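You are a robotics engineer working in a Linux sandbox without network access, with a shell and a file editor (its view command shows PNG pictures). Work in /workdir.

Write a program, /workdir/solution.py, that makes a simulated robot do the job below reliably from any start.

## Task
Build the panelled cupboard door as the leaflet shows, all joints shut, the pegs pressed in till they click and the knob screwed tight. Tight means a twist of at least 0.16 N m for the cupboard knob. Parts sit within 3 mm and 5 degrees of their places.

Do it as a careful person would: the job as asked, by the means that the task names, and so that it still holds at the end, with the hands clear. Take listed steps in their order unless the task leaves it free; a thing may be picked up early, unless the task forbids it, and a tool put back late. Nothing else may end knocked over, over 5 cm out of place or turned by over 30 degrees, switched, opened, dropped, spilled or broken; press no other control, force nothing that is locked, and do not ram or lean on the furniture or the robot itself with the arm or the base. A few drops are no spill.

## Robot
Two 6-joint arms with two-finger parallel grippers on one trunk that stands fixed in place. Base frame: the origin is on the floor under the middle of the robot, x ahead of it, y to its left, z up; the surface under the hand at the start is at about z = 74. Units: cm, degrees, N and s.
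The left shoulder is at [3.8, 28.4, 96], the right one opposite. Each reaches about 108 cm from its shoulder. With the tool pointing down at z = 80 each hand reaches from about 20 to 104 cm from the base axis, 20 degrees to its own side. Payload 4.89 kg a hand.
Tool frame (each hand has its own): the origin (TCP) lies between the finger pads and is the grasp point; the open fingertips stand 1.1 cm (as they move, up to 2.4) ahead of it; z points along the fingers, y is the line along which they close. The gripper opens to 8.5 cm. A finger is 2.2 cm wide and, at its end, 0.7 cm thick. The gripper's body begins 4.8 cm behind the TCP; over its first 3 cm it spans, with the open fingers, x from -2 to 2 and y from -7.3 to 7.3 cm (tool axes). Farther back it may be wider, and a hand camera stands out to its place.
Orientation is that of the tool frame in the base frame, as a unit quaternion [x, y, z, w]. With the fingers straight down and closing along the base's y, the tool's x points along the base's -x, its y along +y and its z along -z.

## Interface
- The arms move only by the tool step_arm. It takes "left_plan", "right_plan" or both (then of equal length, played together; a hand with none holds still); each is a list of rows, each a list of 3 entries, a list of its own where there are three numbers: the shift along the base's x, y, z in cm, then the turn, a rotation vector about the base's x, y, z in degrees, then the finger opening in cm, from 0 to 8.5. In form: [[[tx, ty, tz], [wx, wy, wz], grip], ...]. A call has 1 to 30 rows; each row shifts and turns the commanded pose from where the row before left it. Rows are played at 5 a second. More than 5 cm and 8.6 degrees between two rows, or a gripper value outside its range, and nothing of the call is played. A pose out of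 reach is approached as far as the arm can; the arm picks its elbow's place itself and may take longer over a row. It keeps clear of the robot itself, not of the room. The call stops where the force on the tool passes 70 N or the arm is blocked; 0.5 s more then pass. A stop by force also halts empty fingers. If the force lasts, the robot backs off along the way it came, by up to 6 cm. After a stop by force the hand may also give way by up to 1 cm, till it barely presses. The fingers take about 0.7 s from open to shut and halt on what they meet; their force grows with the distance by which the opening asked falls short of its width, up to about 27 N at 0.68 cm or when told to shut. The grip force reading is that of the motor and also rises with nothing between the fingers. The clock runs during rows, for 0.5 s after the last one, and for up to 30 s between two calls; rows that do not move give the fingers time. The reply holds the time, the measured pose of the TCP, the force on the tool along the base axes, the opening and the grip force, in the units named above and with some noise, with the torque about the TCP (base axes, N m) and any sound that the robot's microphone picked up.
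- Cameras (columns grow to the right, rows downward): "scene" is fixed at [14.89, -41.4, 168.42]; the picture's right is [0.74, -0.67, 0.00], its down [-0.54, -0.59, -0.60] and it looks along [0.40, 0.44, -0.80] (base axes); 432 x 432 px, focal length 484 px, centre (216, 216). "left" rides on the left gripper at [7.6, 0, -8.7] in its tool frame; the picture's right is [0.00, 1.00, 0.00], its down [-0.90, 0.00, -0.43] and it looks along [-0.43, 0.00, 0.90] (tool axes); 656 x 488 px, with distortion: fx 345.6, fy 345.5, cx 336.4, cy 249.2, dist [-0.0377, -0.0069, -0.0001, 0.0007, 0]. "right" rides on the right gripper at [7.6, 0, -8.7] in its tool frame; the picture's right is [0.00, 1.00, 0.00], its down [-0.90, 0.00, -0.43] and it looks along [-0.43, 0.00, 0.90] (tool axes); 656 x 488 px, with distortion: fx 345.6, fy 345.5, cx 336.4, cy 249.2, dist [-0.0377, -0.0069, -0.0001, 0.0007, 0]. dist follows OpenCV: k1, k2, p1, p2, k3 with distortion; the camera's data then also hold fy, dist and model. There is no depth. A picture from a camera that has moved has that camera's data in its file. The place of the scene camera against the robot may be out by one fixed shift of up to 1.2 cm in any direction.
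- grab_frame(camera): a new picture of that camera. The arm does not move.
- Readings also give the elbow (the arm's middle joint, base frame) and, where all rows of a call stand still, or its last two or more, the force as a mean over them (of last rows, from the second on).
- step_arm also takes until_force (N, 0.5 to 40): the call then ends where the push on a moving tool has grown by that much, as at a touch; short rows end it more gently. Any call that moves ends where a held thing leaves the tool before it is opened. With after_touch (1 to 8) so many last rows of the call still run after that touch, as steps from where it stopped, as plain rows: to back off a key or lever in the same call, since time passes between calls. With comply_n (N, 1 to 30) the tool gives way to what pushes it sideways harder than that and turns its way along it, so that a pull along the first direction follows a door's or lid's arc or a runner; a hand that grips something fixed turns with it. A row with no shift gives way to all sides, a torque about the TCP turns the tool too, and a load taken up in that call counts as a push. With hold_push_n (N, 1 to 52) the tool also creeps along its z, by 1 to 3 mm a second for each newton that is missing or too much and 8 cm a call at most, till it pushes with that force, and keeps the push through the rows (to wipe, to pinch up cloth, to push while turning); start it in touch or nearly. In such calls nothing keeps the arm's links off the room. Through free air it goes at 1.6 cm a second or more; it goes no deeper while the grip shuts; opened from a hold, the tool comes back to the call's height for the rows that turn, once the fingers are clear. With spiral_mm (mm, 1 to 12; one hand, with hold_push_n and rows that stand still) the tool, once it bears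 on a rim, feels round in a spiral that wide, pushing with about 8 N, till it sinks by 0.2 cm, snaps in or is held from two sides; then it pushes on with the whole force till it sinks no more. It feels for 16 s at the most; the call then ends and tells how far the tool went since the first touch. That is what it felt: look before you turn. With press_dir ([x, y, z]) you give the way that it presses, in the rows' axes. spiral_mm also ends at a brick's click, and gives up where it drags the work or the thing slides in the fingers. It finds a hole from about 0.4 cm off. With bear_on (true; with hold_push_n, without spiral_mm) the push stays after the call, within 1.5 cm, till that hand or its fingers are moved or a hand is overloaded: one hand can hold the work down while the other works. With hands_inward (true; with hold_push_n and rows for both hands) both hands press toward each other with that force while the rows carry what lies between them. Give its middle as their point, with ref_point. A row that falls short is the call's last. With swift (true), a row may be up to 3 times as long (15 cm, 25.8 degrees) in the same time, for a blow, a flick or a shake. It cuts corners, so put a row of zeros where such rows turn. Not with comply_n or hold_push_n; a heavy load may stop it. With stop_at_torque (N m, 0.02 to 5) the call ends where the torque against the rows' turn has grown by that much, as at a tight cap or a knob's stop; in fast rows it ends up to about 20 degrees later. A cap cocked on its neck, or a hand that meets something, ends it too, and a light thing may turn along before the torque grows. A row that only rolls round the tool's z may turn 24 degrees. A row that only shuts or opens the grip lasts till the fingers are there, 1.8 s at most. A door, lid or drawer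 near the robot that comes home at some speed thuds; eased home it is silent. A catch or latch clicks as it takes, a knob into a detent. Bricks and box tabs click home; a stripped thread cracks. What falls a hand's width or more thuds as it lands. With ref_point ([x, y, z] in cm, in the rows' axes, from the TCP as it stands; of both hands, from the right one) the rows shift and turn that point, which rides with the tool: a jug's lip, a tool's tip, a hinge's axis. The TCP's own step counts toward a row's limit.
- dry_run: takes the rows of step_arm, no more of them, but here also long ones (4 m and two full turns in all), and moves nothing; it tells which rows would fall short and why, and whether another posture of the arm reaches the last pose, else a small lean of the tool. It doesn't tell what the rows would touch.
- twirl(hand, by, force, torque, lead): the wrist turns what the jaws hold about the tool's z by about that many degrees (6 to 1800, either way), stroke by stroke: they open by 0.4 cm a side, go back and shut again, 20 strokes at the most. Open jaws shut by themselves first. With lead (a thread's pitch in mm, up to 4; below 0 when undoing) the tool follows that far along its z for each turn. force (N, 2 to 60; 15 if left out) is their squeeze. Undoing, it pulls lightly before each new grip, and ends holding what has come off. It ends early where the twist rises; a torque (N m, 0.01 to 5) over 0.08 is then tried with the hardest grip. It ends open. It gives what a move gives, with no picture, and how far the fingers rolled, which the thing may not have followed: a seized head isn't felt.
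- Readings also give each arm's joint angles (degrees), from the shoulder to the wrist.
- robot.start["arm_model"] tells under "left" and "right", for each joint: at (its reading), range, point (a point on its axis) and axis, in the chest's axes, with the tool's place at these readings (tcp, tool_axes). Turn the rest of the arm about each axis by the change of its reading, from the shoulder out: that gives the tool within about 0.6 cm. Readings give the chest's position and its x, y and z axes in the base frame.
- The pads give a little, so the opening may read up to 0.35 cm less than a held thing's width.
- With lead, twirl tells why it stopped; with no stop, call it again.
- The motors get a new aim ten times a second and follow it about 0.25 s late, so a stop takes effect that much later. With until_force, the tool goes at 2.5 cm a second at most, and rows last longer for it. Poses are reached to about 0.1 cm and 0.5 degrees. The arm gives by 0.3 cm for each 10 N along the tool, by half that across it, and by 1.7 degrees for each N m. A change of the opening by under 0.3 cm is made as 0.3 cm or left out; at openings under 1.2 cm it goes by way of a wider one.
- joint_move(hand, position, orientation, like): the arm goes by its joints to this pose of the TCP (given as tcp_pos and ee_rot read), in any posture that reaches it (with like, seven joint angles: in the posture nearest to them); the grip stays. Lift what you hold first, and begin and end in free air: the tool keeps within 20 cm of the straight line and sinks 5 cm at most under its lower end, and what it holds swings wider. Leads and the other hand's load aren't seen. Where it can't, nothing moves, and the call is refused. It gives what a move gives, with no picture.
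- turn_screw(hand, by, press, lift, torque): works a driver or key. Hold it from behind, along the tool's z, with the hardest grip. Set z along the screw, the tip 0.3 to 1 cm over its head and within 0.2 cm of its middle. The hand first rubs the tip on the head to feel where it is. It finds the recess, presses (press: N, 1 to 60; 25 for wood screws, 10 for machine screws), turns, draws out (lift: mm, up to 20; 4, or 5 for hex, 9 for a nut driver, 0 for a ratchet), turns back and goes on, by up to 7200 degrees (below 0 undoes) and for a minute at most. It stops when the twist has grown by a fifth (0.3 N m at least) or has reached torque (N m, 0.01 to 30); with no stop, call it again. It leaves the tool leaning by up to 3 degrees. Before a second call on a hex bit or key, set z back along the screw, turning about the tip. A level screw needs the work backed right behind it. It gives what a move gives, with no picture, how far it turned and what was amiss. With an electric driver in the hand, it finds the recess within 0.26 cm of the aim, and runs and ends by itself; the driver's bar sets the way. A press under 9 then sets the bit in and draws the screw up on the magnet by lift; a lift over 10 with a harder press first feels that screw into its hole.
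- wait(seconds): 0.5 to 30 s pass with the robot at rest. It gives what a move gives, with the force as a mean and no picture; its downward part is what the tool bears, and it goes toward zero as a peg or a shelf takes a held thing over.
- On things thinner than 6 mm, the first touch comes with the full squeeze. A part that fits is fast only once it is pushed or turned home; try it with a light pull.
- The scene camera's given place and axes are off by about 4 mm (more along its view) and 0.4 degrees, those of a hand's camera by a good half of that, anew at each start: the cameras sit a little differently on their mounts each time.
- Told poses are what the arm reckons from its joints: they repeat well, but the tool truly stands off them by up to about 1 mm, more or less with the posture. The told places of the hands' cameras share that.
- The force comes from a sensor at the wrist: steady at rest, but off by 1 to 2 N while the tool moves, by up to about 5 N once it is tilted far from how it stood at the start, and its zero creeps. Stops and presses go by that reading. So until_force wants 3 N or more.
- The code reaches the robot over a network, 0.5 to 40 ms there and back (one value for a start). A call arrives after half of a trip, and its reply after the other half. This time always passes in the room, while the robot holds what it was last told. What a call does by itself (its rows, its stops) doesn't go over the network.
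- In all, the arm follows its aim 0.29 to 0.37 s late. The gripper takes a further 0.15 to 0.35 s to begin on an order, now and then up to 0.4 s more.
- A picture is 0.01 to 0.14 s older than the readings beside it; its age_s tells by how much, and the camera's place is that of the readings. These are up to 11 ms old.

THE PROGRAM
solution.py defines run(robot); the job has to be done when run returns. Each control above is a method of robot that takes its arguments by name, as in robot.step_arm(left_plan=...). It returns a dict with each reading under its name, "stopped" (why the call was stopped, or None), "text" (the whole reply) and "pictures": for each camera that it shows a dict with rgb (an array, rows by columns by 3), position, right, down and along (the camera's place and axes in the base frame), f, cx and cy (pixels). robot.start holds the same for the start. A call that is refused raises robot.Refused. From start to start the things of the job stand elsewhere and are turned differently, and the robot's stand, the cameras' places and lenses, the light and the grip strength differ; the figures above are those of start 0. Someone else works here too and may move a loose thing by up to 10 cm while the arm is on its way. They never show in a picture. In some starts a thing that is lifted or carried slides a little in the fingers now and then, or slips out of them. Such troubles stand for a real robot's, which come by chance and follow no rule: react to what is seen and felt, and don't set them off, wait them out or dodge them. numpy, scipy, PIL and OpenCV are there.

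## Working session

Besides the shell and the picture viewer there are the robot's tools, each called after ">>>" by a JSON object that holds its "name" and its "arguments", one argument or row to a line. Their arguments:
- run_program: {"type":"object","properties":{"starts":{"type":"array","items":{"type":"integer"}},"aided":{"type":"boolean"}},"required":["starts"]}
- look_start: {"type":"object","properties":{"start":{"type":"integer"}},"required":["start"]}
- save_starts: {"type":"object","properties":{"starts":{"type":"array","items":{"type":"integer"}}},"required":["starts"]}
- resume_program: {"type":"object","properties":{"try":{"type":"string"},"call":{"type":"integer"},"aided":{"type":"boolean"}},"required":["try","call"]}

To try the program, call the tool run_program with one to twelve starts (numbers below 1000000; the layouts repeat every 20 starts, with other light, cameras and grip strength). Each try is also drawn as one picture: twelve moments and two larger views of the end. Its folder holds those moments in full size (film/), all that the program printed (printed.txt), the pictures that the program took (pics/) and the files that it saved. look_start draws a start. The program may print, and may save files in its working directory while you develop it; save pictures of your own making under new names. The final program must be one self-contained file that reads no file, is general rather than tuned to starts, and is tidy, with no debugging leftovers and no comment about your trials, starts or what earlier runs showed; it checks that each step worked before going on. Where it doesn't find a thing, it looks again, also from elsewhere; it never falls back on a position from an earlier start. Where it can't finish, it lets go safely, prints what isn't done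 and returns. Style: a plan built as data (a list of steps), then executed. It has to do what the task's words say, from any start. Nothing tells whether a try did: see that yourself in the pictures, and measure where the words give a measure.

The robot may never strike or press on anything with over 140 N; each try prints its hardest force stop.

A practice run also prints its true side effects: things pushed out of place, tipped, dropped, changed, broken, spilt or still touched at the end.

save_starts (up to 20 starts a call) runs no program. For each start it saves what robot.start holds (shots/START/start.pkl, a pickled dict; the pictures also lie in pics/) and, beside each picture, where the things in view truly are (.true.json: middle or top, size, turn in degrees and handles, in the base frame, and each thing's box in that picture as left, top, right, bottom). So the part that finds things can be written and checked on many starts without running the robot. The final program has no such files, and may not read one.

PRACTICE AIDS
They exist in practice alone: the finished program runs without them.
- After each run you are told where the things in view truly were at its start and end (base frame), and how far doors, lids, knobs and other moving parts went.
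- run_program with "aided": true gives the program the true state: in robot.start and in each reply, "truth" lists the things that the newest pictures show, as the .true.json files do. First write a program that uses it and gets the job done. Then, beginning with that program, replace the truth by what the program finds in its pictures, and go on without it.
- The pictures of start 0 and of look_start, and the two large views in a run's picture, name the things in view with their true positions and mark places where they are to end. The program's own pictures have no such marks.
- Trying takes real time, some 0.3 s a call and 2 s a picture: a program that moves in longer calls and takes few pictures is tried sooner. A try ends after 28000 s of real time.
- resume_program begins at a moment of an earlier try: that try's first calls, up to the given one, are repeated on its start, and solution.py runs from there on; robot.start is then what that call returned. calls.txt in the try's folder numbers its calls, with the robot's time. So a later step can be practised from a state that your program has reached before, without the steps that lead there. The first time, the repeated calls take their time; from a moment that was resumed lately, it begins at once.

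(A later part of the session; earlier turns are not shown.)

```bash
cd /workdir && cat src/70_steps.py src/80_run.py
```

```text
# ---------------------------------------------------------------- the steps

def look_around(shop):
    for arm in shop.arms:
        shop.travel(arm, arm.rest)
    shop.survey()


def true_camera(shop, index):
    """Measures how a hand's camera sits, by looking at resting parts with the wrist turned all round."""
    arm = shop.arms[index]
    parts = [thing for thing in shop.loose() if thing is not shop.knob]
    for part in sorted(parts, key=lambda part: np.linalg.norm(part.pose[:2] - (60, 30 * arm.side))):
        x, y, _ = part.pose
        heading = -Posture(arm.side, np.array([x, y, 90, 0, 0])).roll
        tools = [np.array([x, y + aside, TABLE + height, heading + roll, 0]) for height, aside, rolls in
                 ((18, 3, (45, 135)), (9.5, 0, (135, 45, -45, -135)), (18, -3, (-135, -45))) for roll in rolls]
        if all(shop.room(arm, tool, 8.5, shop.solids()) > 2 for tool in tools):
            break
    else:
        raise Trouble(f'the {arm.name} hand has no room to turn above any part')
    views = []
    for tool in tools:
        shop.travel(arm, tool, 8.5)
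        views.append(shop.view(arm))
    mount = calibrate(views, [(thing.kind, thing.pose) for thing in parts if np.linalg.norm(thing.pose[:2] - (x, y)) < 22])
    if mount is None:
        raise Trouble(f'the views of the {arm.name} camera do not agree')
    arm.mount = mount


def lay_out(shop):
    shop.survey()
    shop.choose_site()


def in_lane(shop, part, slot):
    behind, aside, yaw = shop.lag(part, slot)
    return -slot.lane - 3 < behind < .5 and abs(aside) < (5 if part is shop.hinge else 1) and abs(yaw) < 10


def join(shop, slot):
    """Brings a part to the start of its lane, slides it home and looks whether it sits."""
    start = compose(shop.door, np.add(slot.place, (-slot.lane, 0, 0)))
    part = min((thing for thing in shop.loose() if thing.name == slot.part),
               key=lambda thing: np.linalg.norm((thing.pose - start)[:2]))
    for thing in shop.in_the_way(slot, part):
        shop.park(thing)
    for _ in range(3):
        if part.kind is RAIL and not part.groove_seen:
            shop.find_groove(part)
        if in_lane(shop, part, slot):
            break
        shop.carry(part, *shop.way_to(part, start))
    else:
        raise Trouble(f'the {part.name} does not lie in its lane')
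    if part is shop.knob_stile:
        straighten_rails(shop)
    slide(shop, part, slot)
    if part is shop.knob_stile:
        for inner in shop.built():
            if inner.kind is not STILE:
                inner.base, inner.place = shop.hinge, relative(SLOTS[0].place, np.array(inner.slot.place))
    shop.inspect(shop.active)
    if part.slot is None:
        raise Trouble(f'the {part.name} is not seen sitting in its place')


def straighten_rails(shop):
    """Slides those rails home again whose free tenons would miss the knob stile's mortises."""
    for rail in shop.built():
        _, aside, yaw = shop.lag(rail, rail.slot)
        if rail.kind.boxes == RAIL.boxes and abs(aside - RAIL.half[0] * np.radians(yaw)) > .24:
            slide(shop, rail, rail.slot)


def slide(shop, part, slot):
    """Holds a part on the table and pushes it along its lane till it stops; feels sideways if it stops short."""
    part.place = part.pose - (0, 0, wrap(part.pose[2] - shop.door[2] - slot.place[2]) - shop.lag(part, slot)[2])
    choice = shop.choose_grip(part, part.pose, [(0, compose(shop.door, slot.place))], symmetry=360)
    if choice is None:
        raise Trouble(f'no grip slides the {part.name} home')
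    grip, arm = choice[0], choice[0].arm
    if shop.hinge.slot and arm is not shop.inspector:
        shop.inspect(arm)
    shop.grasp(part, grip, shop.approach(part, grip, part.pose))
    start = shop.lag(part, slot)[0]

    def tool(behind, aside=0):
        return grip.tool(compose(shop.door, np.add(slot.place, (behind, aside, 0))))

    arm.touch(tool(start), 12, .3)
    short = -start
    for aside in (0, .15, -.15, .3, -.3):
        arm.touch(tool(max(start, -short - 1.2), aside), 12, .4)
        if not arm.touch(tool(max(start, -1), aside), 15, .4):
            arm.touch(tool(2, aside), 20 if part is shop.knob_stile else 12, .15)
        short = (tool(0) - arm.tool)[:3] @ turn(shop.door[2])[:, 0]
        if short < .3:
            part.place, part.slot = compose(shop.door, slot.place), slot
            shop.let_go()
            return
    arm.touch(tool(-slot.lane), 20, .4)
    part.place = compose(shop.door, np.add(slot.place, (-slot.lane, 0, 0)))
    raise Trouble(f'the {part.name} stops {short:.1f} cm short of its place')


def square_door(shop):
    """Presses the knob stile toward the batten and shifts it sideways till the joints are shut and square."""
    stile, ahead, left = shop.knob_stile, *turn(shop.site[2]).T[:2]
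    for tolerance in (1, 1, 1.3, 1.6, None):
        shop.inspect(shop.active)
        if stile.slot is None:
            raise Trouble('the knob stile is not seen sitting in its place')
        off = shop.lag(stile, stile.slot)
        if (abs(off) < np.multiply((.1, .1, .3), tolerance or 2)).all():
            return
        choice = tolerance and shop.choose_grip(stile, stile.pose, [(0, stile.pose)])
        if not choice:
            raise Trouble(f'the knob stile stays {np.hypot(*off[:2]):.1f} cm and {abs(off[2]):.1f} degrees off its place')
        grip, arm = choice[0], choice[0].arm
        shop.travel(arm, raised(grip.tool(stile.pose), HOVER), grip.opening)
        shop.grasp(stile, grip, stile.pose)
        flush = grip.tool((*stile.pose[:2], shop.site[2] - 90))
        arm.touch(flush, 12, .2)
        arm.touch(flush + (*(2 * ahead), 0, 0), 15, .15)
        arm.play([STILL] * 5 + [(-off[1] / 5 * left, STILL[1])] * 5 + [STILL] * 3, hold_push_n=15, press_dir=list(ahead))
        shop.let_go()


def search_pattern(step, along, across):
    """Points of a honeycomb within an ellipse, from the middle outward."""
    points = [((i + j % 2 / 2) * step, j * step * .87) for i in range(-9, 10) for j in range(-9, 10)]
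    return sorted((p for p in points if np.hypot(p[0] / along, p[1] / across) <= 1), key=lambda p: np.hypot(p[0] / along, p[1] / across))


def set_peg(shop, stile_name, along):
    """Takes a peg and lets it into a hole of a stile."""
    stile = next(thing for thing in shop.built() if thing.name == stile_name)
    spot = np.array([along, .7, 0])
    hole = compose(stile.pose, spot)
    spare = sorted((peg for peg in shop.pegs if peg.place is not None and peg.base not in shop.built()),
                   key=lambda peg: np.linalg.norm((peg.pose - hole)[:2]))
    for peg in spare:
        if choice := shop.choose_grip(peg, peg.pose, [(0, hole)]):
            break
    else:
        raise Trouble('no peg can be brought to the hole')
    grip, start, goal = choice
    arm, turned = grip.arm, spot + relative(hole, goal)
    shop.lift(peg, grip, start)
    shop.travel(arm, raised(grip.tool(goal), HOVER))
    shop.locate(arm, stile)
    arm.clicks = 0
    for offset in search_pattern(.3, .95, .55):
        tool = grip.tool(compose(compose(stile.pose, turned), (*offset, 0)))
        arm.move(raised(tool, 3), .08)
        arm.touch(raised(tool, -.7), 6, .3)
        if arm.tool[2] - tool[2] < .6:
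            break
        arm.move(raised(arm.tool, tool[2] + 3 - arm.tool[2]))
    else:
        raise Trouble('the peg does not go into the hole')
    peg.base, peg.place = stile, spot
    shop.let_go()


def press_peg(shop, stile_name, along):
    """Presses a peg that stands in its hole with the shut fingers till it clicks."""
    peg = next(peg for peg in shop.pegs if peg.base and peg.base.name == stile_name and peg.place[0] == along)
    choice = shop.choose_grip(peg, peg.pose, [(0, peg.pose)], boxes=((0, 0, 0, 0),), floors=(4.75,))
    if choice is None:
        raise Trouble('no hand can press the peg')
    grip, pose, _ = choice
    arm, tool = grip.arm, grip.tool(pose)
    shop.travel(arm, raised(tool, 3), 0)
    arm.clicks = 0
    arm.move(raised(tool, 1.5), .1)
    arm.touch(raised(tool, -3.5), 30, .2)
    if not arm.clicks:
        arm.play([STILL] * 25, hold_push_n=52, press_dir=[0, 0, -1])
    arm.move(raised(tool, 3))
    if not arm.clicks:
        raise Trouble('the peg does not click')


def seat_knob(shop):
    """Feels the knob onto the stud and gives it its first half turn."""
    knob, stile = shop.knob, shop.knob_stile
    shop.right_knob()
    grip, start, goal = shop.way_to(knob, compose(stile.pose, (*STUD[:2], 0)), level=THICK, lean=0)
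    arm = grip.arm
    shop.lift(knob, grip, start)
    yaw = goal[2] - Posture(arm.side, grip.tool(goal)).roll

    def tool(spot, offset, height):
        return raised(grip.tool(compose((*compose(stile.pose, (*spot, 0))[:2], yaw), (*offset, 0))), height)

    def feel(spot, offset, level):
        """The height at which the knob's foot comes to rest, by the tool."""
        arm.move(tool(spot, offset, level + .7), .04)
        arm.touch(tool(spot, offset, level - 1.2), 4, .1)
        height = arm.tool[2] - tool(spot, offset, 0)[2]
        arm.move(raised(arm.tool, level + .7 - height))
        return height

    shop.travel(arm, tool(STUD[:2], (0, 0), HOVER + 1))
    shop.locate(arm, stile)
    top = feel(STUD[:2] + (-2.2, 0), (0, 0), THICK + .3) + STUD[2] - THICK
    arm.move(raised(arm.tool, 1.5))
    for offset in search_pattern(.11, .75, .4):
        arm.move(tool(STUD[:2], offset, top + .4), .04)
        arm.touch(tool(STUD[:2], offset, top - 1.5), 4, .1)
        sunk = tool(STUD[:2], offset, top)[2] - arm.tool[2]
        if .25 < sunk < .8:
            break
        arm.move(raised(arm.tool, sunk + .4))
    else:
        raise Trouble('the knob does not go onto the stud')
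    arm.play([((0, 0, 0), (0, 0, -8))] * 18, hold_push_n=5)
    knob.kind, knob.base, knob.place = SEATED_KNOB, stile, np.array([*STUD[:2], 0])
    shop.held = knob, grip, None


def screw_knob(shop):
    """Turns the knob till the twist rises."""
    if not shop.held:
        choice = shop.choose_grip(shop.knob, shop.knob.pose, [(0, shop.knob.pose)])
        if choice is None:
            raise Trouble('no hand can take the knob on its stud')
        grip, pose, _ = choice
        shop.travel(grip.arm, raised(grip.tool(pose), HOVER), grip.opening)
        shop.grasp(shop.knob, grip, pose)
    arm = shop.active
    centre = arm.tool[:2]
    for _ in range(12):
        stopped = arm.call('twirl', hand=arm.name, by=360, force=20, torque=.25, lead=1)
        if stopped and 'torque asked' in stopped:
            shop.let_go()
            return
        if stopped:
            raise Trouble(stopped)
        arm.move(np.array([*centre, *arm.tool[2:4], 0]), .1)
    raise Trouble('the knob does not come tight')


# ---------------------------------------------------------------- the plan

@dataclass(frozen=True)
class Step:
    name: str
    action: callable
    arguments: tuple = ()


PEG_HOLES = [(stile, where, along * way) for stile, way in (('hinge stile', 1), ('knob stile', -1))
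             for where, along in (('left', 12.5), ('middle', 0), ('right', -12.5))]

PLAN = [Step('first look', look_around),
        *(Step(f'{name} camera', true_camera, (index,)) for index, name in enumerate(SIDE)),
        Step('site of the door', lay_out),
        *(Step(slot.name, join, (slot,)) for slot in SLOTS),
        Step('joints shut', square_door),
        *(Step(f'{where} peg of the {stile} {state}', action, (stile, along)) for stile, where, along in PEG_HOLES
          for state, action in (('set', set_peg), ('pressed', press_peg))),
        Step('knob set', seat_knob),
        Step('knob tight', screw_knob),
        Step('door square', square_door)]

ATTEMPTS = 6


def run(robot):
    shop = Workshop(robot)
    attempts = {step.name: 0 for step in PLAN}
    troubled = False
    while (left := [step for step in PLAN if step.name not in shop.done]) and attempts[left[0].name] < ATTEMPTS:
        step = left[0]
        try:
            if troubled:
                shop.take_stock()
                troubled = False
            else:
                step.action(shop, *step.arguments)
                shop.done.add(step.name)
                attempts[step.name] += 1
        except Exception as trouble:
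            print(f'{step.name}: {trouble}')
            attempts[step.name] += 1
            troubled = True
    try:
        shop.secure()
        shop.travel(shop.active, shop.active.rest)
    except Trouble as trouble:
        print(f'standing clear: {trouble}')
    print('Not done: ' + ', '.join(step.name for step in left) if left else 'The door is built.')
```

```bash
cd /workdir && cat build.sh devbuild.sh && ls dev && cat dev/logger.py 2>/dev/null | head -150; cat dev/ed.py
```

```text
#!/bin/bash
cd /workdir; cat src/[0-9]*.py > ${1:-dev/sol.py}
#!/bin/bash
# devbuild.sh [extra.py] [state.pkl ...] : solution.py with the logger; with states, resumes from the one whose clock fits
cd /workdir; ./build.sh
X=""; if [[ "$1" == *.py ]]; then X=$1; shift; fi
cat dev/sol.py dev/logger.py $X > solution.py
if [ -n "$1" ]; then python3 - "$@" <<'P'
import sys,re,os
d={}
for f in sys.argv[1:]:
    n=re.findall(r'state_(\d+)',f)[0]
    t=float(re.search(r'^ *([\d.]+) +#%s '%n,open(os.path.dirname(f)+'/log.txt').read(),re.M).group(1)); d[t]=open(f,'rb').read().hex(); print(os.path.dirname(f),n,t)
s=open('solution.py').read(); s=s.replace("RESUME = None","RESUME = %r"%d); open('solution.py','w').write(s)
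P
fi
a_tmp.py
base.py
brief.sh
cam.py
common.py
e1.py
ed.py
exp_drop.py
exp_pegs.py
exp_tip.py
layouts.py
lg.sh
logger.py
m1.py
m2.py
m3.py
peg_states.txt
pegfit.py
replay.py
sol.py
src_022
stats.py
t_a.py
t_att.py
t_att2.py
t_cal.py
t_d.py
t_d2.py
t_d3.py
t_d4.py
t_d5.py
t_find.py
t_groove.py
t_k.py
t_k2.py
t_k3.py
t_k4.py
t_knob.py
t_knobcrop.py
t_lie_data.py
t_map.py
t_mask.py
t_pegdata.py
t_pegfit.py
t_pegglob.py
t_pegneg.py
t_pegvar.py
t_plan.py
t_tip.py
tile.py


# ================================================================ DEV ONLY
import time as _time, sys as _sys, traceback as _tb, builtins as _b, pickle as _pk
_log = open('log.txt', 'w'); _S = {}
def L(*a): _log.write(f"{_S.get('t', 0):6.1f} " + ' '.join(str(x) for x in a) + '\n'); _log.flush()
def print(*a): L('PRINT', *a); _b.print(*[str(x)[:130] for x in a])
def R2(x, n=2): return None if x is None else np.round(np.array(x, float), n).tolist()
_NM = {'dark rail': 'dark middle rail', 'panel': 'raised panel', 'peg block': 'joint peg block', 'knob': 'cupboard knob', 'peg': 'joint peg'}
def _err(name, pose):
    T = [t for t in _S.get('truth') or [] if t['name'] == _NM.get(name, name)]
    if not T or pose is None: return ''
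    t = min(T, key=lambda t: np.hypot(*(pose[:2] - t['centre'][:2])))
    add = 180 if 'stile' in name else 90 if name in ('end rail', 'dark rail', 'panel') else 0
    return f"err {R2(pose[:2] - t['centre'][:2])} {wrap(pose[2] - t['yaw'] - add, 360 if 'stile' in name or name == 'end rail' else 180) * (name != 'knob'):.1f} tilt {t['tilt']}"
class _Proxy:
    def __init__(s, r): s.r = r; s.start = r.start; s.Refused = r.Refused; s.n = 0
    def __getattr__(s, k):
        def f(**a):
            o = getattr(s.r, k)(**a); s.n += 1; _S['t'] = o.get('clock', _S.get('t', 0)); _S['n'] = s.n
            if k == 'grab_frame':
                _S['truth'] = o.get('truth'); L(f"  #{s.n} pic {a['camera']}"); return o
            h = a.get('hand') or ('left' if 'left_plan' in a else 'right')
            fn = _sys._getframe(2)
            while fn.f_code.co_name in ('play', 'call', 'move', 'touch', 'jaws', 'travel'): fn = fn.f_back
            ex = {x: v for x, v in a.items() if x not in ('hand', 'left_plan', 'right_plan')}
            q = Rotation.from_quat(o[h + '_ee_rot']).as_matrix(); yaw = np.degrees(np.arctan2(-q[0, 1], q[1, 1]))
            L(f"  #{s.n} {fn.f_code.co_name} {h[0]} p{o[h + '_tcp_pos']} y{yaw:.1f} l{np.degrees(np.arctan2(q[:, 2] @ turn(yaw)[:, 0], -q[2, 2])):.1f} F{o[h + '_contact_force']} g{o[h + '_opening']}",
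              ex or '', (o['stopped'] or '')[:160].replace('the force on the tool changed by as much as was asked; the commanded pose now lies on the row', 'FORCE@').split('@')[0], o.get('heard') or '')
            return o
        return f
def _wrapf(owner, name, after):
    g = getattr(owner, name)
    def f(*a, **k):
        r = g(*a, **k); after(r, *a, **k); return r
    setattr(owner, name, f)
_fit = fit
def fit(*a, **k):
    r = _fit(*a, **k); _S['share'] = r[1]; return r
_fk = find_knob
def find_knob(*a, **k):
    r = _fk(*a, **k); _S['share'] = r[0]; return r
_gd = groove_depth
def groove_depth(v, p, side, o):
    r = _gd(v, p, side, o); L('groove', side, R2(r)); return r
_cal = calibrate
def calibrate(*a):
    r = _cal(*a); L('mount', R2(r)); return r
_wrapf(Workshop, 'measure', lambda r, s, t, v: L('measure', t.name, R2(t.pose), '->', R2(r), f"q{_S['share']:.2f}", _err(t.name, r)))
_wrapf(Workshop, 'find_parts', lambda r, s, v, lost, *a: [L('found', t.name, R2(t.pose), _err(t.name, t.pose)) for t in lost])
_wrapf(Workshop, 'find_groove', lambda r, s, t: L('grooved', R2(t.pose), t.groove_seen, _err(t.name, t.pose)))
_wrapf(Workshop, 'inspect', lambda r, s, a: L('door', a.name, R2(relative(s.site, s.door)), *[f'{t.slot.name[0]}{t.slot.name.split()[1][0]}{R2(s.lag(t, t.slot))}' for t in s.built() if t is not s.hinge and t.base is None]))
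_wrapf(Workshop, 'unseat', lambda r, s, t: L('UNSEAT', t.name))
_wrapf(Workshop, 'grasp', lambda r, s, t, g, p: L('grasped', t.name, g.arm.name, g.shift, g.flip, g.lean, g.floor, g.slack))
_ka = knob_attitude
def knob_attitude(v, n):
    r = _ka(v, n); L('attitude', R2(r[1]), {KNOB: 'up', LYING_KNOB: 'lying', UPENDED_KNOB: 'upended'}[r[0]], R2(r[2]), _err('knob', r[2])); return r
_ts = Workshop.take_stock
def _take(s):
    try: _ts(s)
    except Trouble: raise
    except Exception: L(_tb.format_exc()); raise
Workshop.take_stock = _take
def _mk(st):
    def act(shop, *a):
        L('STEP', st.name); _S['shop'] = shop
        r = [arm.robot for arm in shop.arms]; rp = [arm.reply for arm in shop.arms]
        for arm in shop.arms: arm.robot = arm.reply = None
        _pk.dump(_dump(shop), open(f"state_{_S.get('n', 0)}.pkl", 'wb'))
        for arm, x, y in zip(shop.arms, r, rp): arm.robot, arm.reply = x, y
        try: st.action(shop, *a)
        except Trouble: raise
        except Exception: L(_tb.format_exc()); raise
    return Step(st.name, act, st.arguments)
def _dump(shop):
    al = shop.things + shop.pegs
    return dict(things=[(t.place, None if t.base is None else al.index(t.base), None if t.slot is None else t.slot.name, t.groove_seen) for t in al],
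                table=shop.table, leaflet=None if shop.leaflet is None else shop.leaflet.points, site=shop.site, done=set(shop.done), surveys=shop.surveys,
                block_yaw=shop.block_yaw, mounts=[a.mount for a in shop.arms], openings=[a.opening for a in shop.arms], active=shop.arms.index(shop.active))
def _load(shop, d):
    al = shop.things + shop.pegs
    for t, (p, b, sl, g) in zip(al, d['things']):
        t.place, t.base, t.slot, t.groove_seen = p, None if b is None else al[b], next((s for s in SLOTS if s.name == sl), None), g
    shop.table, shop.site, shop.done, shop.surveys, shop.block_yaw = d['table'], d['site'], d['done'], d['surveys'], d['block_yaw']
    shop.leaflet = ConvexHull(d['leaflet']); shop.active = shop.arms[d['active']]
    for a, m, o in zip(shop.arms, d['mounts'], d['openings']): a.mount, a.opening = m, o
PLAN = [_mk(s) for s in PLAN]
_run = run
RESUME = None
def run(robot):
    if RESUME:
        init = Workshop.__init__
        def again(s, r): init(s, r); _load(s, _pk.loads(bytes.fromhex(RESUME[min(RESUME, key=lambda t: abs(t - robot.start['clock']))])))
        Workshop.__init__ = again
    try: _run(_Proxy(robot))
    except Exception: L(_tb.format_exc()); _b.print(_tb.format_exc()[-400:])
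def sub(p, *pairs):
    p='/workdir/src/'+p; s=open(p).read()
    for a,b in pairs:
        assert s.count(a)==1,(p,a,s.count(a))
        s=s.replace(a,b)
    open(p,'w').write(s)
def span(p,a,b,new):
    p='/workdir/src/'+p; s=open(p).read(); i=s.index(a); j=s.index(b,i) if b else len(s)
    open(p,'w').write(s[:i]+new+s[j:])
```

```bash
cd /workdir && cat dev/exp_pegs.py dev/exp_tip.py dev/peg_states.txt; cat dev/t_plan.py; cat dev/brief.sh dev/lg.sh
```

```text
def _pegs(tag):
    L('TRUTH', tag, [(t['centre'], t['yaw'], t['tilt']) for t in _S['truth'] if t['name'] == 'joint peg'])
    return [t for t in _S['truth'] if t['name'] == 'joint peg']
def exp(shop):
    rng = np.random.default_rng(int(shop.arms[0].robot.start['clock'] * 10))
    holes = [PEG_HOLES[i] for i in rng.permutation(6)]
    for k in range(5):
        name, _, along = holes[k]
        stile = next(t for t in shop.built() if t.name == name); hole = compose(stile.pose, (along, .7, 0))
        spare = sorted((p for p in shop.pegs if p.place is not None), key=lambda p: np.linalg.norm((p.pose - hole)[:2]))
        try:
            peg = spare[0]; grip, start, goal = shop.choose_grip(peg, peg.pose, [(0, hole)]); arm = grip.arm
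            start = shop.approach(peg, grip, start); _pegs('hover'); shop.grasp(peg, grip, start)
            shop.held = None; peg.place = None; peg.base = None
            if k == 0:
                arm.move(raised(arm.tool, rng.uniform(1, 6))); arm.jaws(2.5)
            else:
                arm.move(raised(grip.tool(start), HOVER))
                rows = arm.rows(raised(grip.tool(goal), HOVER), 3)[:29]
                at = rng.integers(-1, len(rows))
                plan = [[list(map(float, a)), list(map(float, b)), 2.5 if i >= at - 2 else 0.] for i, (a, b) in enumerate(rows)]
                L('DROP', at, len(rows)); arm.opening = 2.5
                arm.call('step_arm', **{arm.name + '_plan': plan})
            arm.play([STILL] * 8); arm.rise()
        except Trouble as t:
            L('TROUBLE', t); shop.held = None; shop.active.jaws(2.5); shop.active.rise(); peg.place = peg.base = None
    seen = []
    v = Workshop.view
    def view(s, a):
        r = v(s, a)
        for t in _pegs('survey'):
            seen[:] = [u for u in seen if np.linalg.norm(np.subtract(u['centre'], t['centre'])) > .6] + [t]
        return r
    Workshop.view = view
    try: shop.survey()
    except Trouble as t: L('TROUBLE', t)
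    Workshop.view = v
    L('RAW', seen[0])
    for t in seen:
        x, y, z = t['centre']
        arm = shop.arms[y < 0]
        L('PEG', t['centre'], t['yaw'], t['tilt'], R2(to_local(shop.door, t['centre'])), R2(to_local(shop.block.pose, t['centre'])))
        for yaw in (-80, 0, 80):
            tool = shop.vantage(arm, np.array([x, y, yaw]), (0, 0, 9))
            if tool is not None:
                shop.travel(arm, tool, 8.5); shop.view(arm); _pegs('close')
_i = [s.name for s in PLAN].index('joints shut') + 1
PLAN = PLAN[:_i] + [_mk(Step('exp', exp))]
ATTEMPTS = 1

def upset(shop):
    knob = shop.knob
    shop.right_knob()
    knob.kind = UPENDED_KNOB; shop.tip_knob(LYING_KNOB); knob.kind = LYING_KNOB
    if int(abs(shop.batten.pose[0]) * 1000) % 3:
        shop.tip_knob(KNOB)
    knob.place = None; shop.survey(); L('knob', R2(knob.pose), _S['share'], _err('knob', knob.pose))
def exp(shop):
    shop.right_knob()
PLAN = PLAN[:4] + [_mk(Step('upset', upset)), _mk(Step('exp', exp))]
runs/022_start40/state_354.pkl runs/022_start41/state_300.pkl runs/022_start42/state_320.pkl runs/022_start43/state_320.pkl runs/022_start44/state_316.pkl runs/022_start45/state_272.pkl runs/022_start48/state_308.pkl runs/022_start52/state_326.pkl runs/022_start53/state_334.pkl runs/022_start55/state_275.pkl runs/022_start56/state_347.pkl runs/022_start58/state_265.pkl
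from common import *
import sol,pickle,os
class FR: start={}
class FA(Arm):
    def __init__(s,robot,name):
        s.name,s.side=name,SIDE[name]; s.opening=8.5; s.clicks=0; s.rest=np.array([50,52*s.side,104,0,0.]); s._t=s.rest.copy(); s.mount=np.zeros(6)
    tool=property(lambda s:s._t.copy())
    def move(s,g,within=0):
        P=Posture(s.side,g)
        if not P.possible: LOG.append(f'!!impossible {s.name} {g.round(1)} {P.stretch:.1f} {P.roll:.0f}')
        s._t=np.array(g,float)
    def touch(s,g,f,pace=0):
        g=np.array(g,float); s.move(g); sh=SH[0]; s.clicks+=1
        fn=sys._getframe(1); L=fn.f_locals
        if fn.f_code.co_name=='seat_knob': s._t[2]+=1.05
        return False
    def jaws(s,o): s.opening=o
    def reading(s,n): return 0
    def holds(s,w): return True
    axes=property(lambda s:rotation(s._t))
    def play(s,*a,**k): return False
    def call(s,*a,**k): return 'torque asked'
sol.Arm=FA; SH=[0]; LOG=[]
sol.stud_is_bare=lambda *a:False
sol.knob_attitude=lambda v,p:(KNOB,1,p)
class FW(Workshop):
    def view(s,arm): return None
    def measure(s,t,v): return t.pose
    def survey(s): pass
    def route(s,arm,goal,load):
        way=super().route(arm,goal,load); solids=s.solids()
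        g=min(s.room(arm,t,arm.opening,solids,load) for a,b in zip([arm.tool]+way,way) for t in arm.line(a,b,2)[1:])
        if g<1: LOG.append(f'!route {g:.1f}')
        return way
    def find_groove(s,rail):
        n=sum(any(s.vantage(arm, rail.pose - (0, 0, 90 * side), (-3.5, 0, 7)) is not None for arm in s.arms) for side in (1,-1))
        if n<2: LOG.append(f'groove{n}')
        rail.groove_seen=True
    def park(s,t,onward=None,**k):
        p=t.pose; super().park(t,onward,**k); LOG.append(f"<{'relay' if onward is not None else 'park'} {t.name} {np.hypot(*(p-t.pose)[:2]):.0f}>")
    def grasp(s,t,g,p):
        LOG.append(f"{g.arm.name[0].upper()}"+(f"l{g.lean}" if g.lean else '')+(f"s{g.shift}" if g.shift else '')+('h' if g.floor!=t.kind.floors[0] else ''))
        return super().grasp(t,g,p)
def fixtures(s):
    f=f'/workdir/data/fix{s}.pkl'
    if not os.path.exists(f):
        V=survey(s,pickle.load(open(f'/workdir/data/mount{s}.pkl','rb'))); b=find_batten(V); pickle.dump((fit(BATTEN,b,V)[0],find_table(V,b),find_leaflet(V,b)),open(f,'wb'))
    return pickle.load(open(f,'rb'))
def make(s):
    sh=FW(FR); SH[0]=sh; b,T,L=fixtures(s); sh.batten.place=b; sh.table=T; sh.leaflet=ConvexHull(L)
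    N={'dark middle rail':'dark rail','raised panel':'panel','joint peg block':'peg block','cupboard knob':'knob'}
    for n,p in mytruth(s):
        for t in sh.things:
            if t.name==N.get(n,n) and t.place is None: t.place=p*(1,1,n!='cupboard knob'); break
    return sh
if __name__=='__main__':
  for s in map(int,sys.argv[1:]):
    sh=make(s); LOG.clear(); t0=time.time(); sh.choose_site()
    try:
        for st in PLAN[4:]:
            if 'pressed' not in st.name and 'peg' not in st.name: LOG.append('|')
            st.action(sh,*st.arguments)
    except Trouble as e: LOG.append(f'TROUBLE {st.name}: {e}')
    print(s,f'bx{sh.batten.pose[0]:.0f} u{(sh.site-sh.batten.pose)[1]:.1f}',' '.join(LOG),f'{time.time()-t0:.0f}s',flush=True)
#!/bin/bash
# brief.sh run start : steps, troubles, measures outside surveys
awk '/STEP/{st=$0} /survey/{insv=1;next} /#/{insv=(insv && $3=="pic"); next} {if(!insv || /PRINT|STEP|UNSEAT|found|None/) print}' /workdir/runs/$1_start$2/log.txt | cut -c1-${3:-150}
#!/bin/bash
# lg.sh run start : log without the plain travel lines
grep -v -E '^ *[0-9.]+ +#[0-9]+ (pic|survey|true_camera|look_around)' /workdir/runs/$1_start$2/log.txt | cut -c1-${3:-190}
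```

```bash
cd /workdir && grep -A26 'STEP left peg of the hinge stile set' runs/022_start40/log.txt | cut -c1-200; for s in 41 42 44 45; do grep press_peg runs/022_start$s/log.txt | grep -E 'until|hold' | cut -c1-170 | head -5; done; grep -h press_peg runs/022_start*/log.txt | grep -c hold_push
```

```text
 599.1 STEP left peg of the hinge stile set
 603.8   #355 approach r p[50.02, -52.14, 103.94] y0.1 l0.1 F[0.0, 0.3, -0.3] g8.51   
 608.4   #356 approach l p[71.67, -14.05, 86.4] y-9.1 l0.1 F[-0.6, 0.7, 0.1] g8.51   
 608.4   #357 pic left
 608.4 measure peg block [72.83, -17.95, 80.82] -> [72.7, -17.86, 80.74] q0.81 err [-0.0, 0.14] -0.3 tilt 0
 609.5   #358 grasp l p[71.55, -14.03, 84.92] y-9.1 l0.1 F[-0.9, 0.2, 0.5] g2.55   
 612.2   #359 grasp l p[71.53, -14.0, 79.93] y-9.6 l0.0 F[-0.7, 0.1, 0.6] g2.55 {'until_force': 6}  
 613.7   #360 grasp l p[71.52, -14.01, 79.92] y-9.6 l-0.3 F[-1.1, 0.1, 0.3] g0.88   
 613.7 grasped peg left 0 0 0 3.5 1.6
 615.1   #361 lift l p[71.5, -14.02, 86.4] y-9.1 l0.1 F[-0.6, 0.6, 0.0] g0.88   
 618.5   #362 set_peg l p[78.94, 19.96, 86.45] y-0.1 l0.2 F[-0.8, 0.3, 0.2] g0.88   
 618.5   #363 pic left
 618.5 measure hinge stile [79.62, 7.39, 90.01] -> [79.52, 7.49, 90.07] q0.83 err [0.02, 0.09] 0.1 tilt 0
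 619.8   #364 set_peg l p[78.82, 20.03, 82.92] y-0.1 l-0.2 F[-1.4, 0.0, 0.7] g0.88   
 623.2   #365 set_peg l p[78.82, 20.0, 79.56] y0.3 l0.2 F[-0.9, 0.1, 1.2] g0.88 {'until_force': 6} stopped in row 13 (left hand): FORCE 
 624.5   #366 let_go l p[78.82, 20.0, 79.56] y0.3 l0.2 F[-0.9, 0.3, 0.4] g1.43   
 625.8   #367 let_go l p[78.8, 20.0, 86.06] y0.3 l0.2 F[-0.8, -0.2, 0.2] g1.43   
 625.8 STEP left peg of the hinge stile pressed
 627.5   #368 press_peg l p[78.79, 20.0, 84.19] y-0.1 l-0.3 F[-0.4, 0.4, 0.6] g0.0   
 628.6   #369 press_peg l p[78.77, 20.02, 82.63] y0.3 l0.2 F[-0.8, 0.4, 0.6] g0.0   
 632.6   #370 press_peg l p[78.87, 19.97, 81.04] y0.3 l0.2 F[-1.9, 0.8, 4.5] g0.0 {'until_force': 30} stopped in row 18 (left hand): FORCE snap
 633.9   #371 press_peg l p[78.76, 19.97, 84.08] y-0.1 l-0.5 F[-1.0, -0.2, -0.4] g0.0   
 633.9 STEP middle peg of the hinge stile set
 637.1   #372 approach l p[74.92, -14.41, 86.38] y-69.1 l5.2 F[-0.9, 0.7, 0.0] g8.51   
 637.1   #373 pic left
 637.1 measure peg block [72.7, -17.86, 80.74] -> [72.69, -17.83, 80.57] q0.81 err [-0.01, 0.07] -0.4 tilt 0
 638.9   #374 grasp l p[75.01, -14.42, 85.08] y-69.6 l5.2 F[-0.3, 0.9, 0.3] g2.49   
 553.2   #315 press_peg l p[83.77, 28.4, 80.99] y-0.1 l0.1 F[-0.6, 0.7, 3.0] g0.0 {'until_force': 30} stopped in row 19 (left hand): FORCE snap
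 582.8   #332 press_peg l p[83.83, 15.68, 80.98] y-14.9 l0.5 F[-0.5, 0.9, 3.5] g0.0 {'until_force': 30} stopped in row 18 (left hand): FORCE snap
 610.4   #348 press_peg l p[83.86, 3.01, 81.0] y-14.9 l0.3 F[-0.9, 1.1, 3.4] g0.0 {'until_force': 30} stopped in row 19 (left hand): FORCE snap
 636.8   #364 press_peg l p[68.78, 28.47, 81.0] y0.1 l0.2 F[-0.5, 0.4, 3.9] g0.0 {'until_force': 30} stopped in row 17 (left hand): FORCE snap
 664.2   #380 press_peg l p[68.71, 15.75, 80.99] y-15.2 l0.2 F[-0.9, 1.2, 4.4] g0.0 {'until_force': 30} stopped in row 18 (left hand): FORCE snap
 599.6   #336 press_peg l p[68.98, 12.44, 81.02] y-15.2 l-0.1 F[-1.1, 0.3, 5.1] g0.0 {'until_force': 30} stopped in row 18 (left hand): FORCE snap
 632.7   #353 press_peg r p[68.95, -0.12, 80.99] y29.8 l0.4 F[-2.0, -0.5, 3.7] g0.0 {'until_force': 30} stopped in row 18 (right hand): FORCE snap
 663.2   #371 press_peg r p[68.94, -12.6, 81.0] y14.8 l0.2 F[-1.5, -0.4, 4.6] g0.0 {'until_force': 30} stopped in row 18 (right hand): FORCE snap
 699.4   #388 press_peg l p[53.92, 12.45, 81.01] y-15.1 l-0.0 F[-0.8, 1.6, 2.1] g0.0 {'until_force': 30} stopped in row 18 (left hand): FORCE snap
 733.0   #405 press_peg r p[53.98, -0.04, 81.02] y29.8 l-0.1 F[-1.7, -1.1, 1.7] g0.0 {'until_force': 30} stopped in row 18 (right hand): FORCE snap
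 550.2   #334 press_peg l p[79.02, 22.05, 81.06] y0.3 l0.3 F[0.1, -0.4, 4.7] g0.0 {'until_force': 30} stopped in row 18 (left hand): FORCE snap
 578.9   #351 press_peg l p[79.02, 9.33, 81.05] y-14.8 l0.3 F[-0.2, 0.5, 4.8] g0.0 {'until_force': 30} stopped in row 19 (left hand): FORCE snap
 611.7   #368 press_peg r p[78.84, -2.99, 81.02] y15.2 l0.1 F[-1.0, -0.8, 3.5] g0.0 {'until_force': 30} stopped in row 18 (right hand): FORCE snap
 646.3   #385 press_peg l p[63.87, 22.19, 81.02] y0.3 l0.3 F[-0.2, -0.1, 3.4] g0.0 {'until_force': 30} stopped in row 17 (left hand): FORCE snap
 686.4   #404 press_peg l p[63.94, 9.66, 81.02] y-15.2 l0.1 F[0.4, -0.3, 3.9] g0.0 {'until_force': 30} stopped in row 18 (left hand): FORCE snap
 512.0   #289 press_peg l p[68.85, 9.75, 80.99] y-15.3 l-0.2 F[-0.2, 0.8, 2.9] g0.0 {'until_force': 30} stopped in row 19 (left hand): FORCE snap
 546.3   #307 press_peg r p[68.76, -2.8, 80.96] y14.8 l0.7 F[-0.7, 0.2, 3.9] g0.0 {'until_force': 30} stopped in row 19 (right hand): FORCE snap
 574.1   #323 press_peg r p[68.9, -15.29, 80.97] y14.7 l0.4 F[-1.0, 0.0, 3.6] g0.0 {'until_force': 30} stopped in row 18 (right hand): FORCE snap
 611.0   #341 press_peg l p[53.91, 9.7, 80.98] y-15.6 l0.1 F[-0.4, 0.5, 2.3] g0.0 {'until_force': 30} stopped in row 17 (left hand): FORCE snap
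 646.5   #360 press_peg r p[53.88, -2.71, 80.98] y29.5 l0.0 F[-0.9, 0.5, 2.6] g0.0 {'until_force': 30} stopped in row 17 (right hand): FORCE snap
6
```

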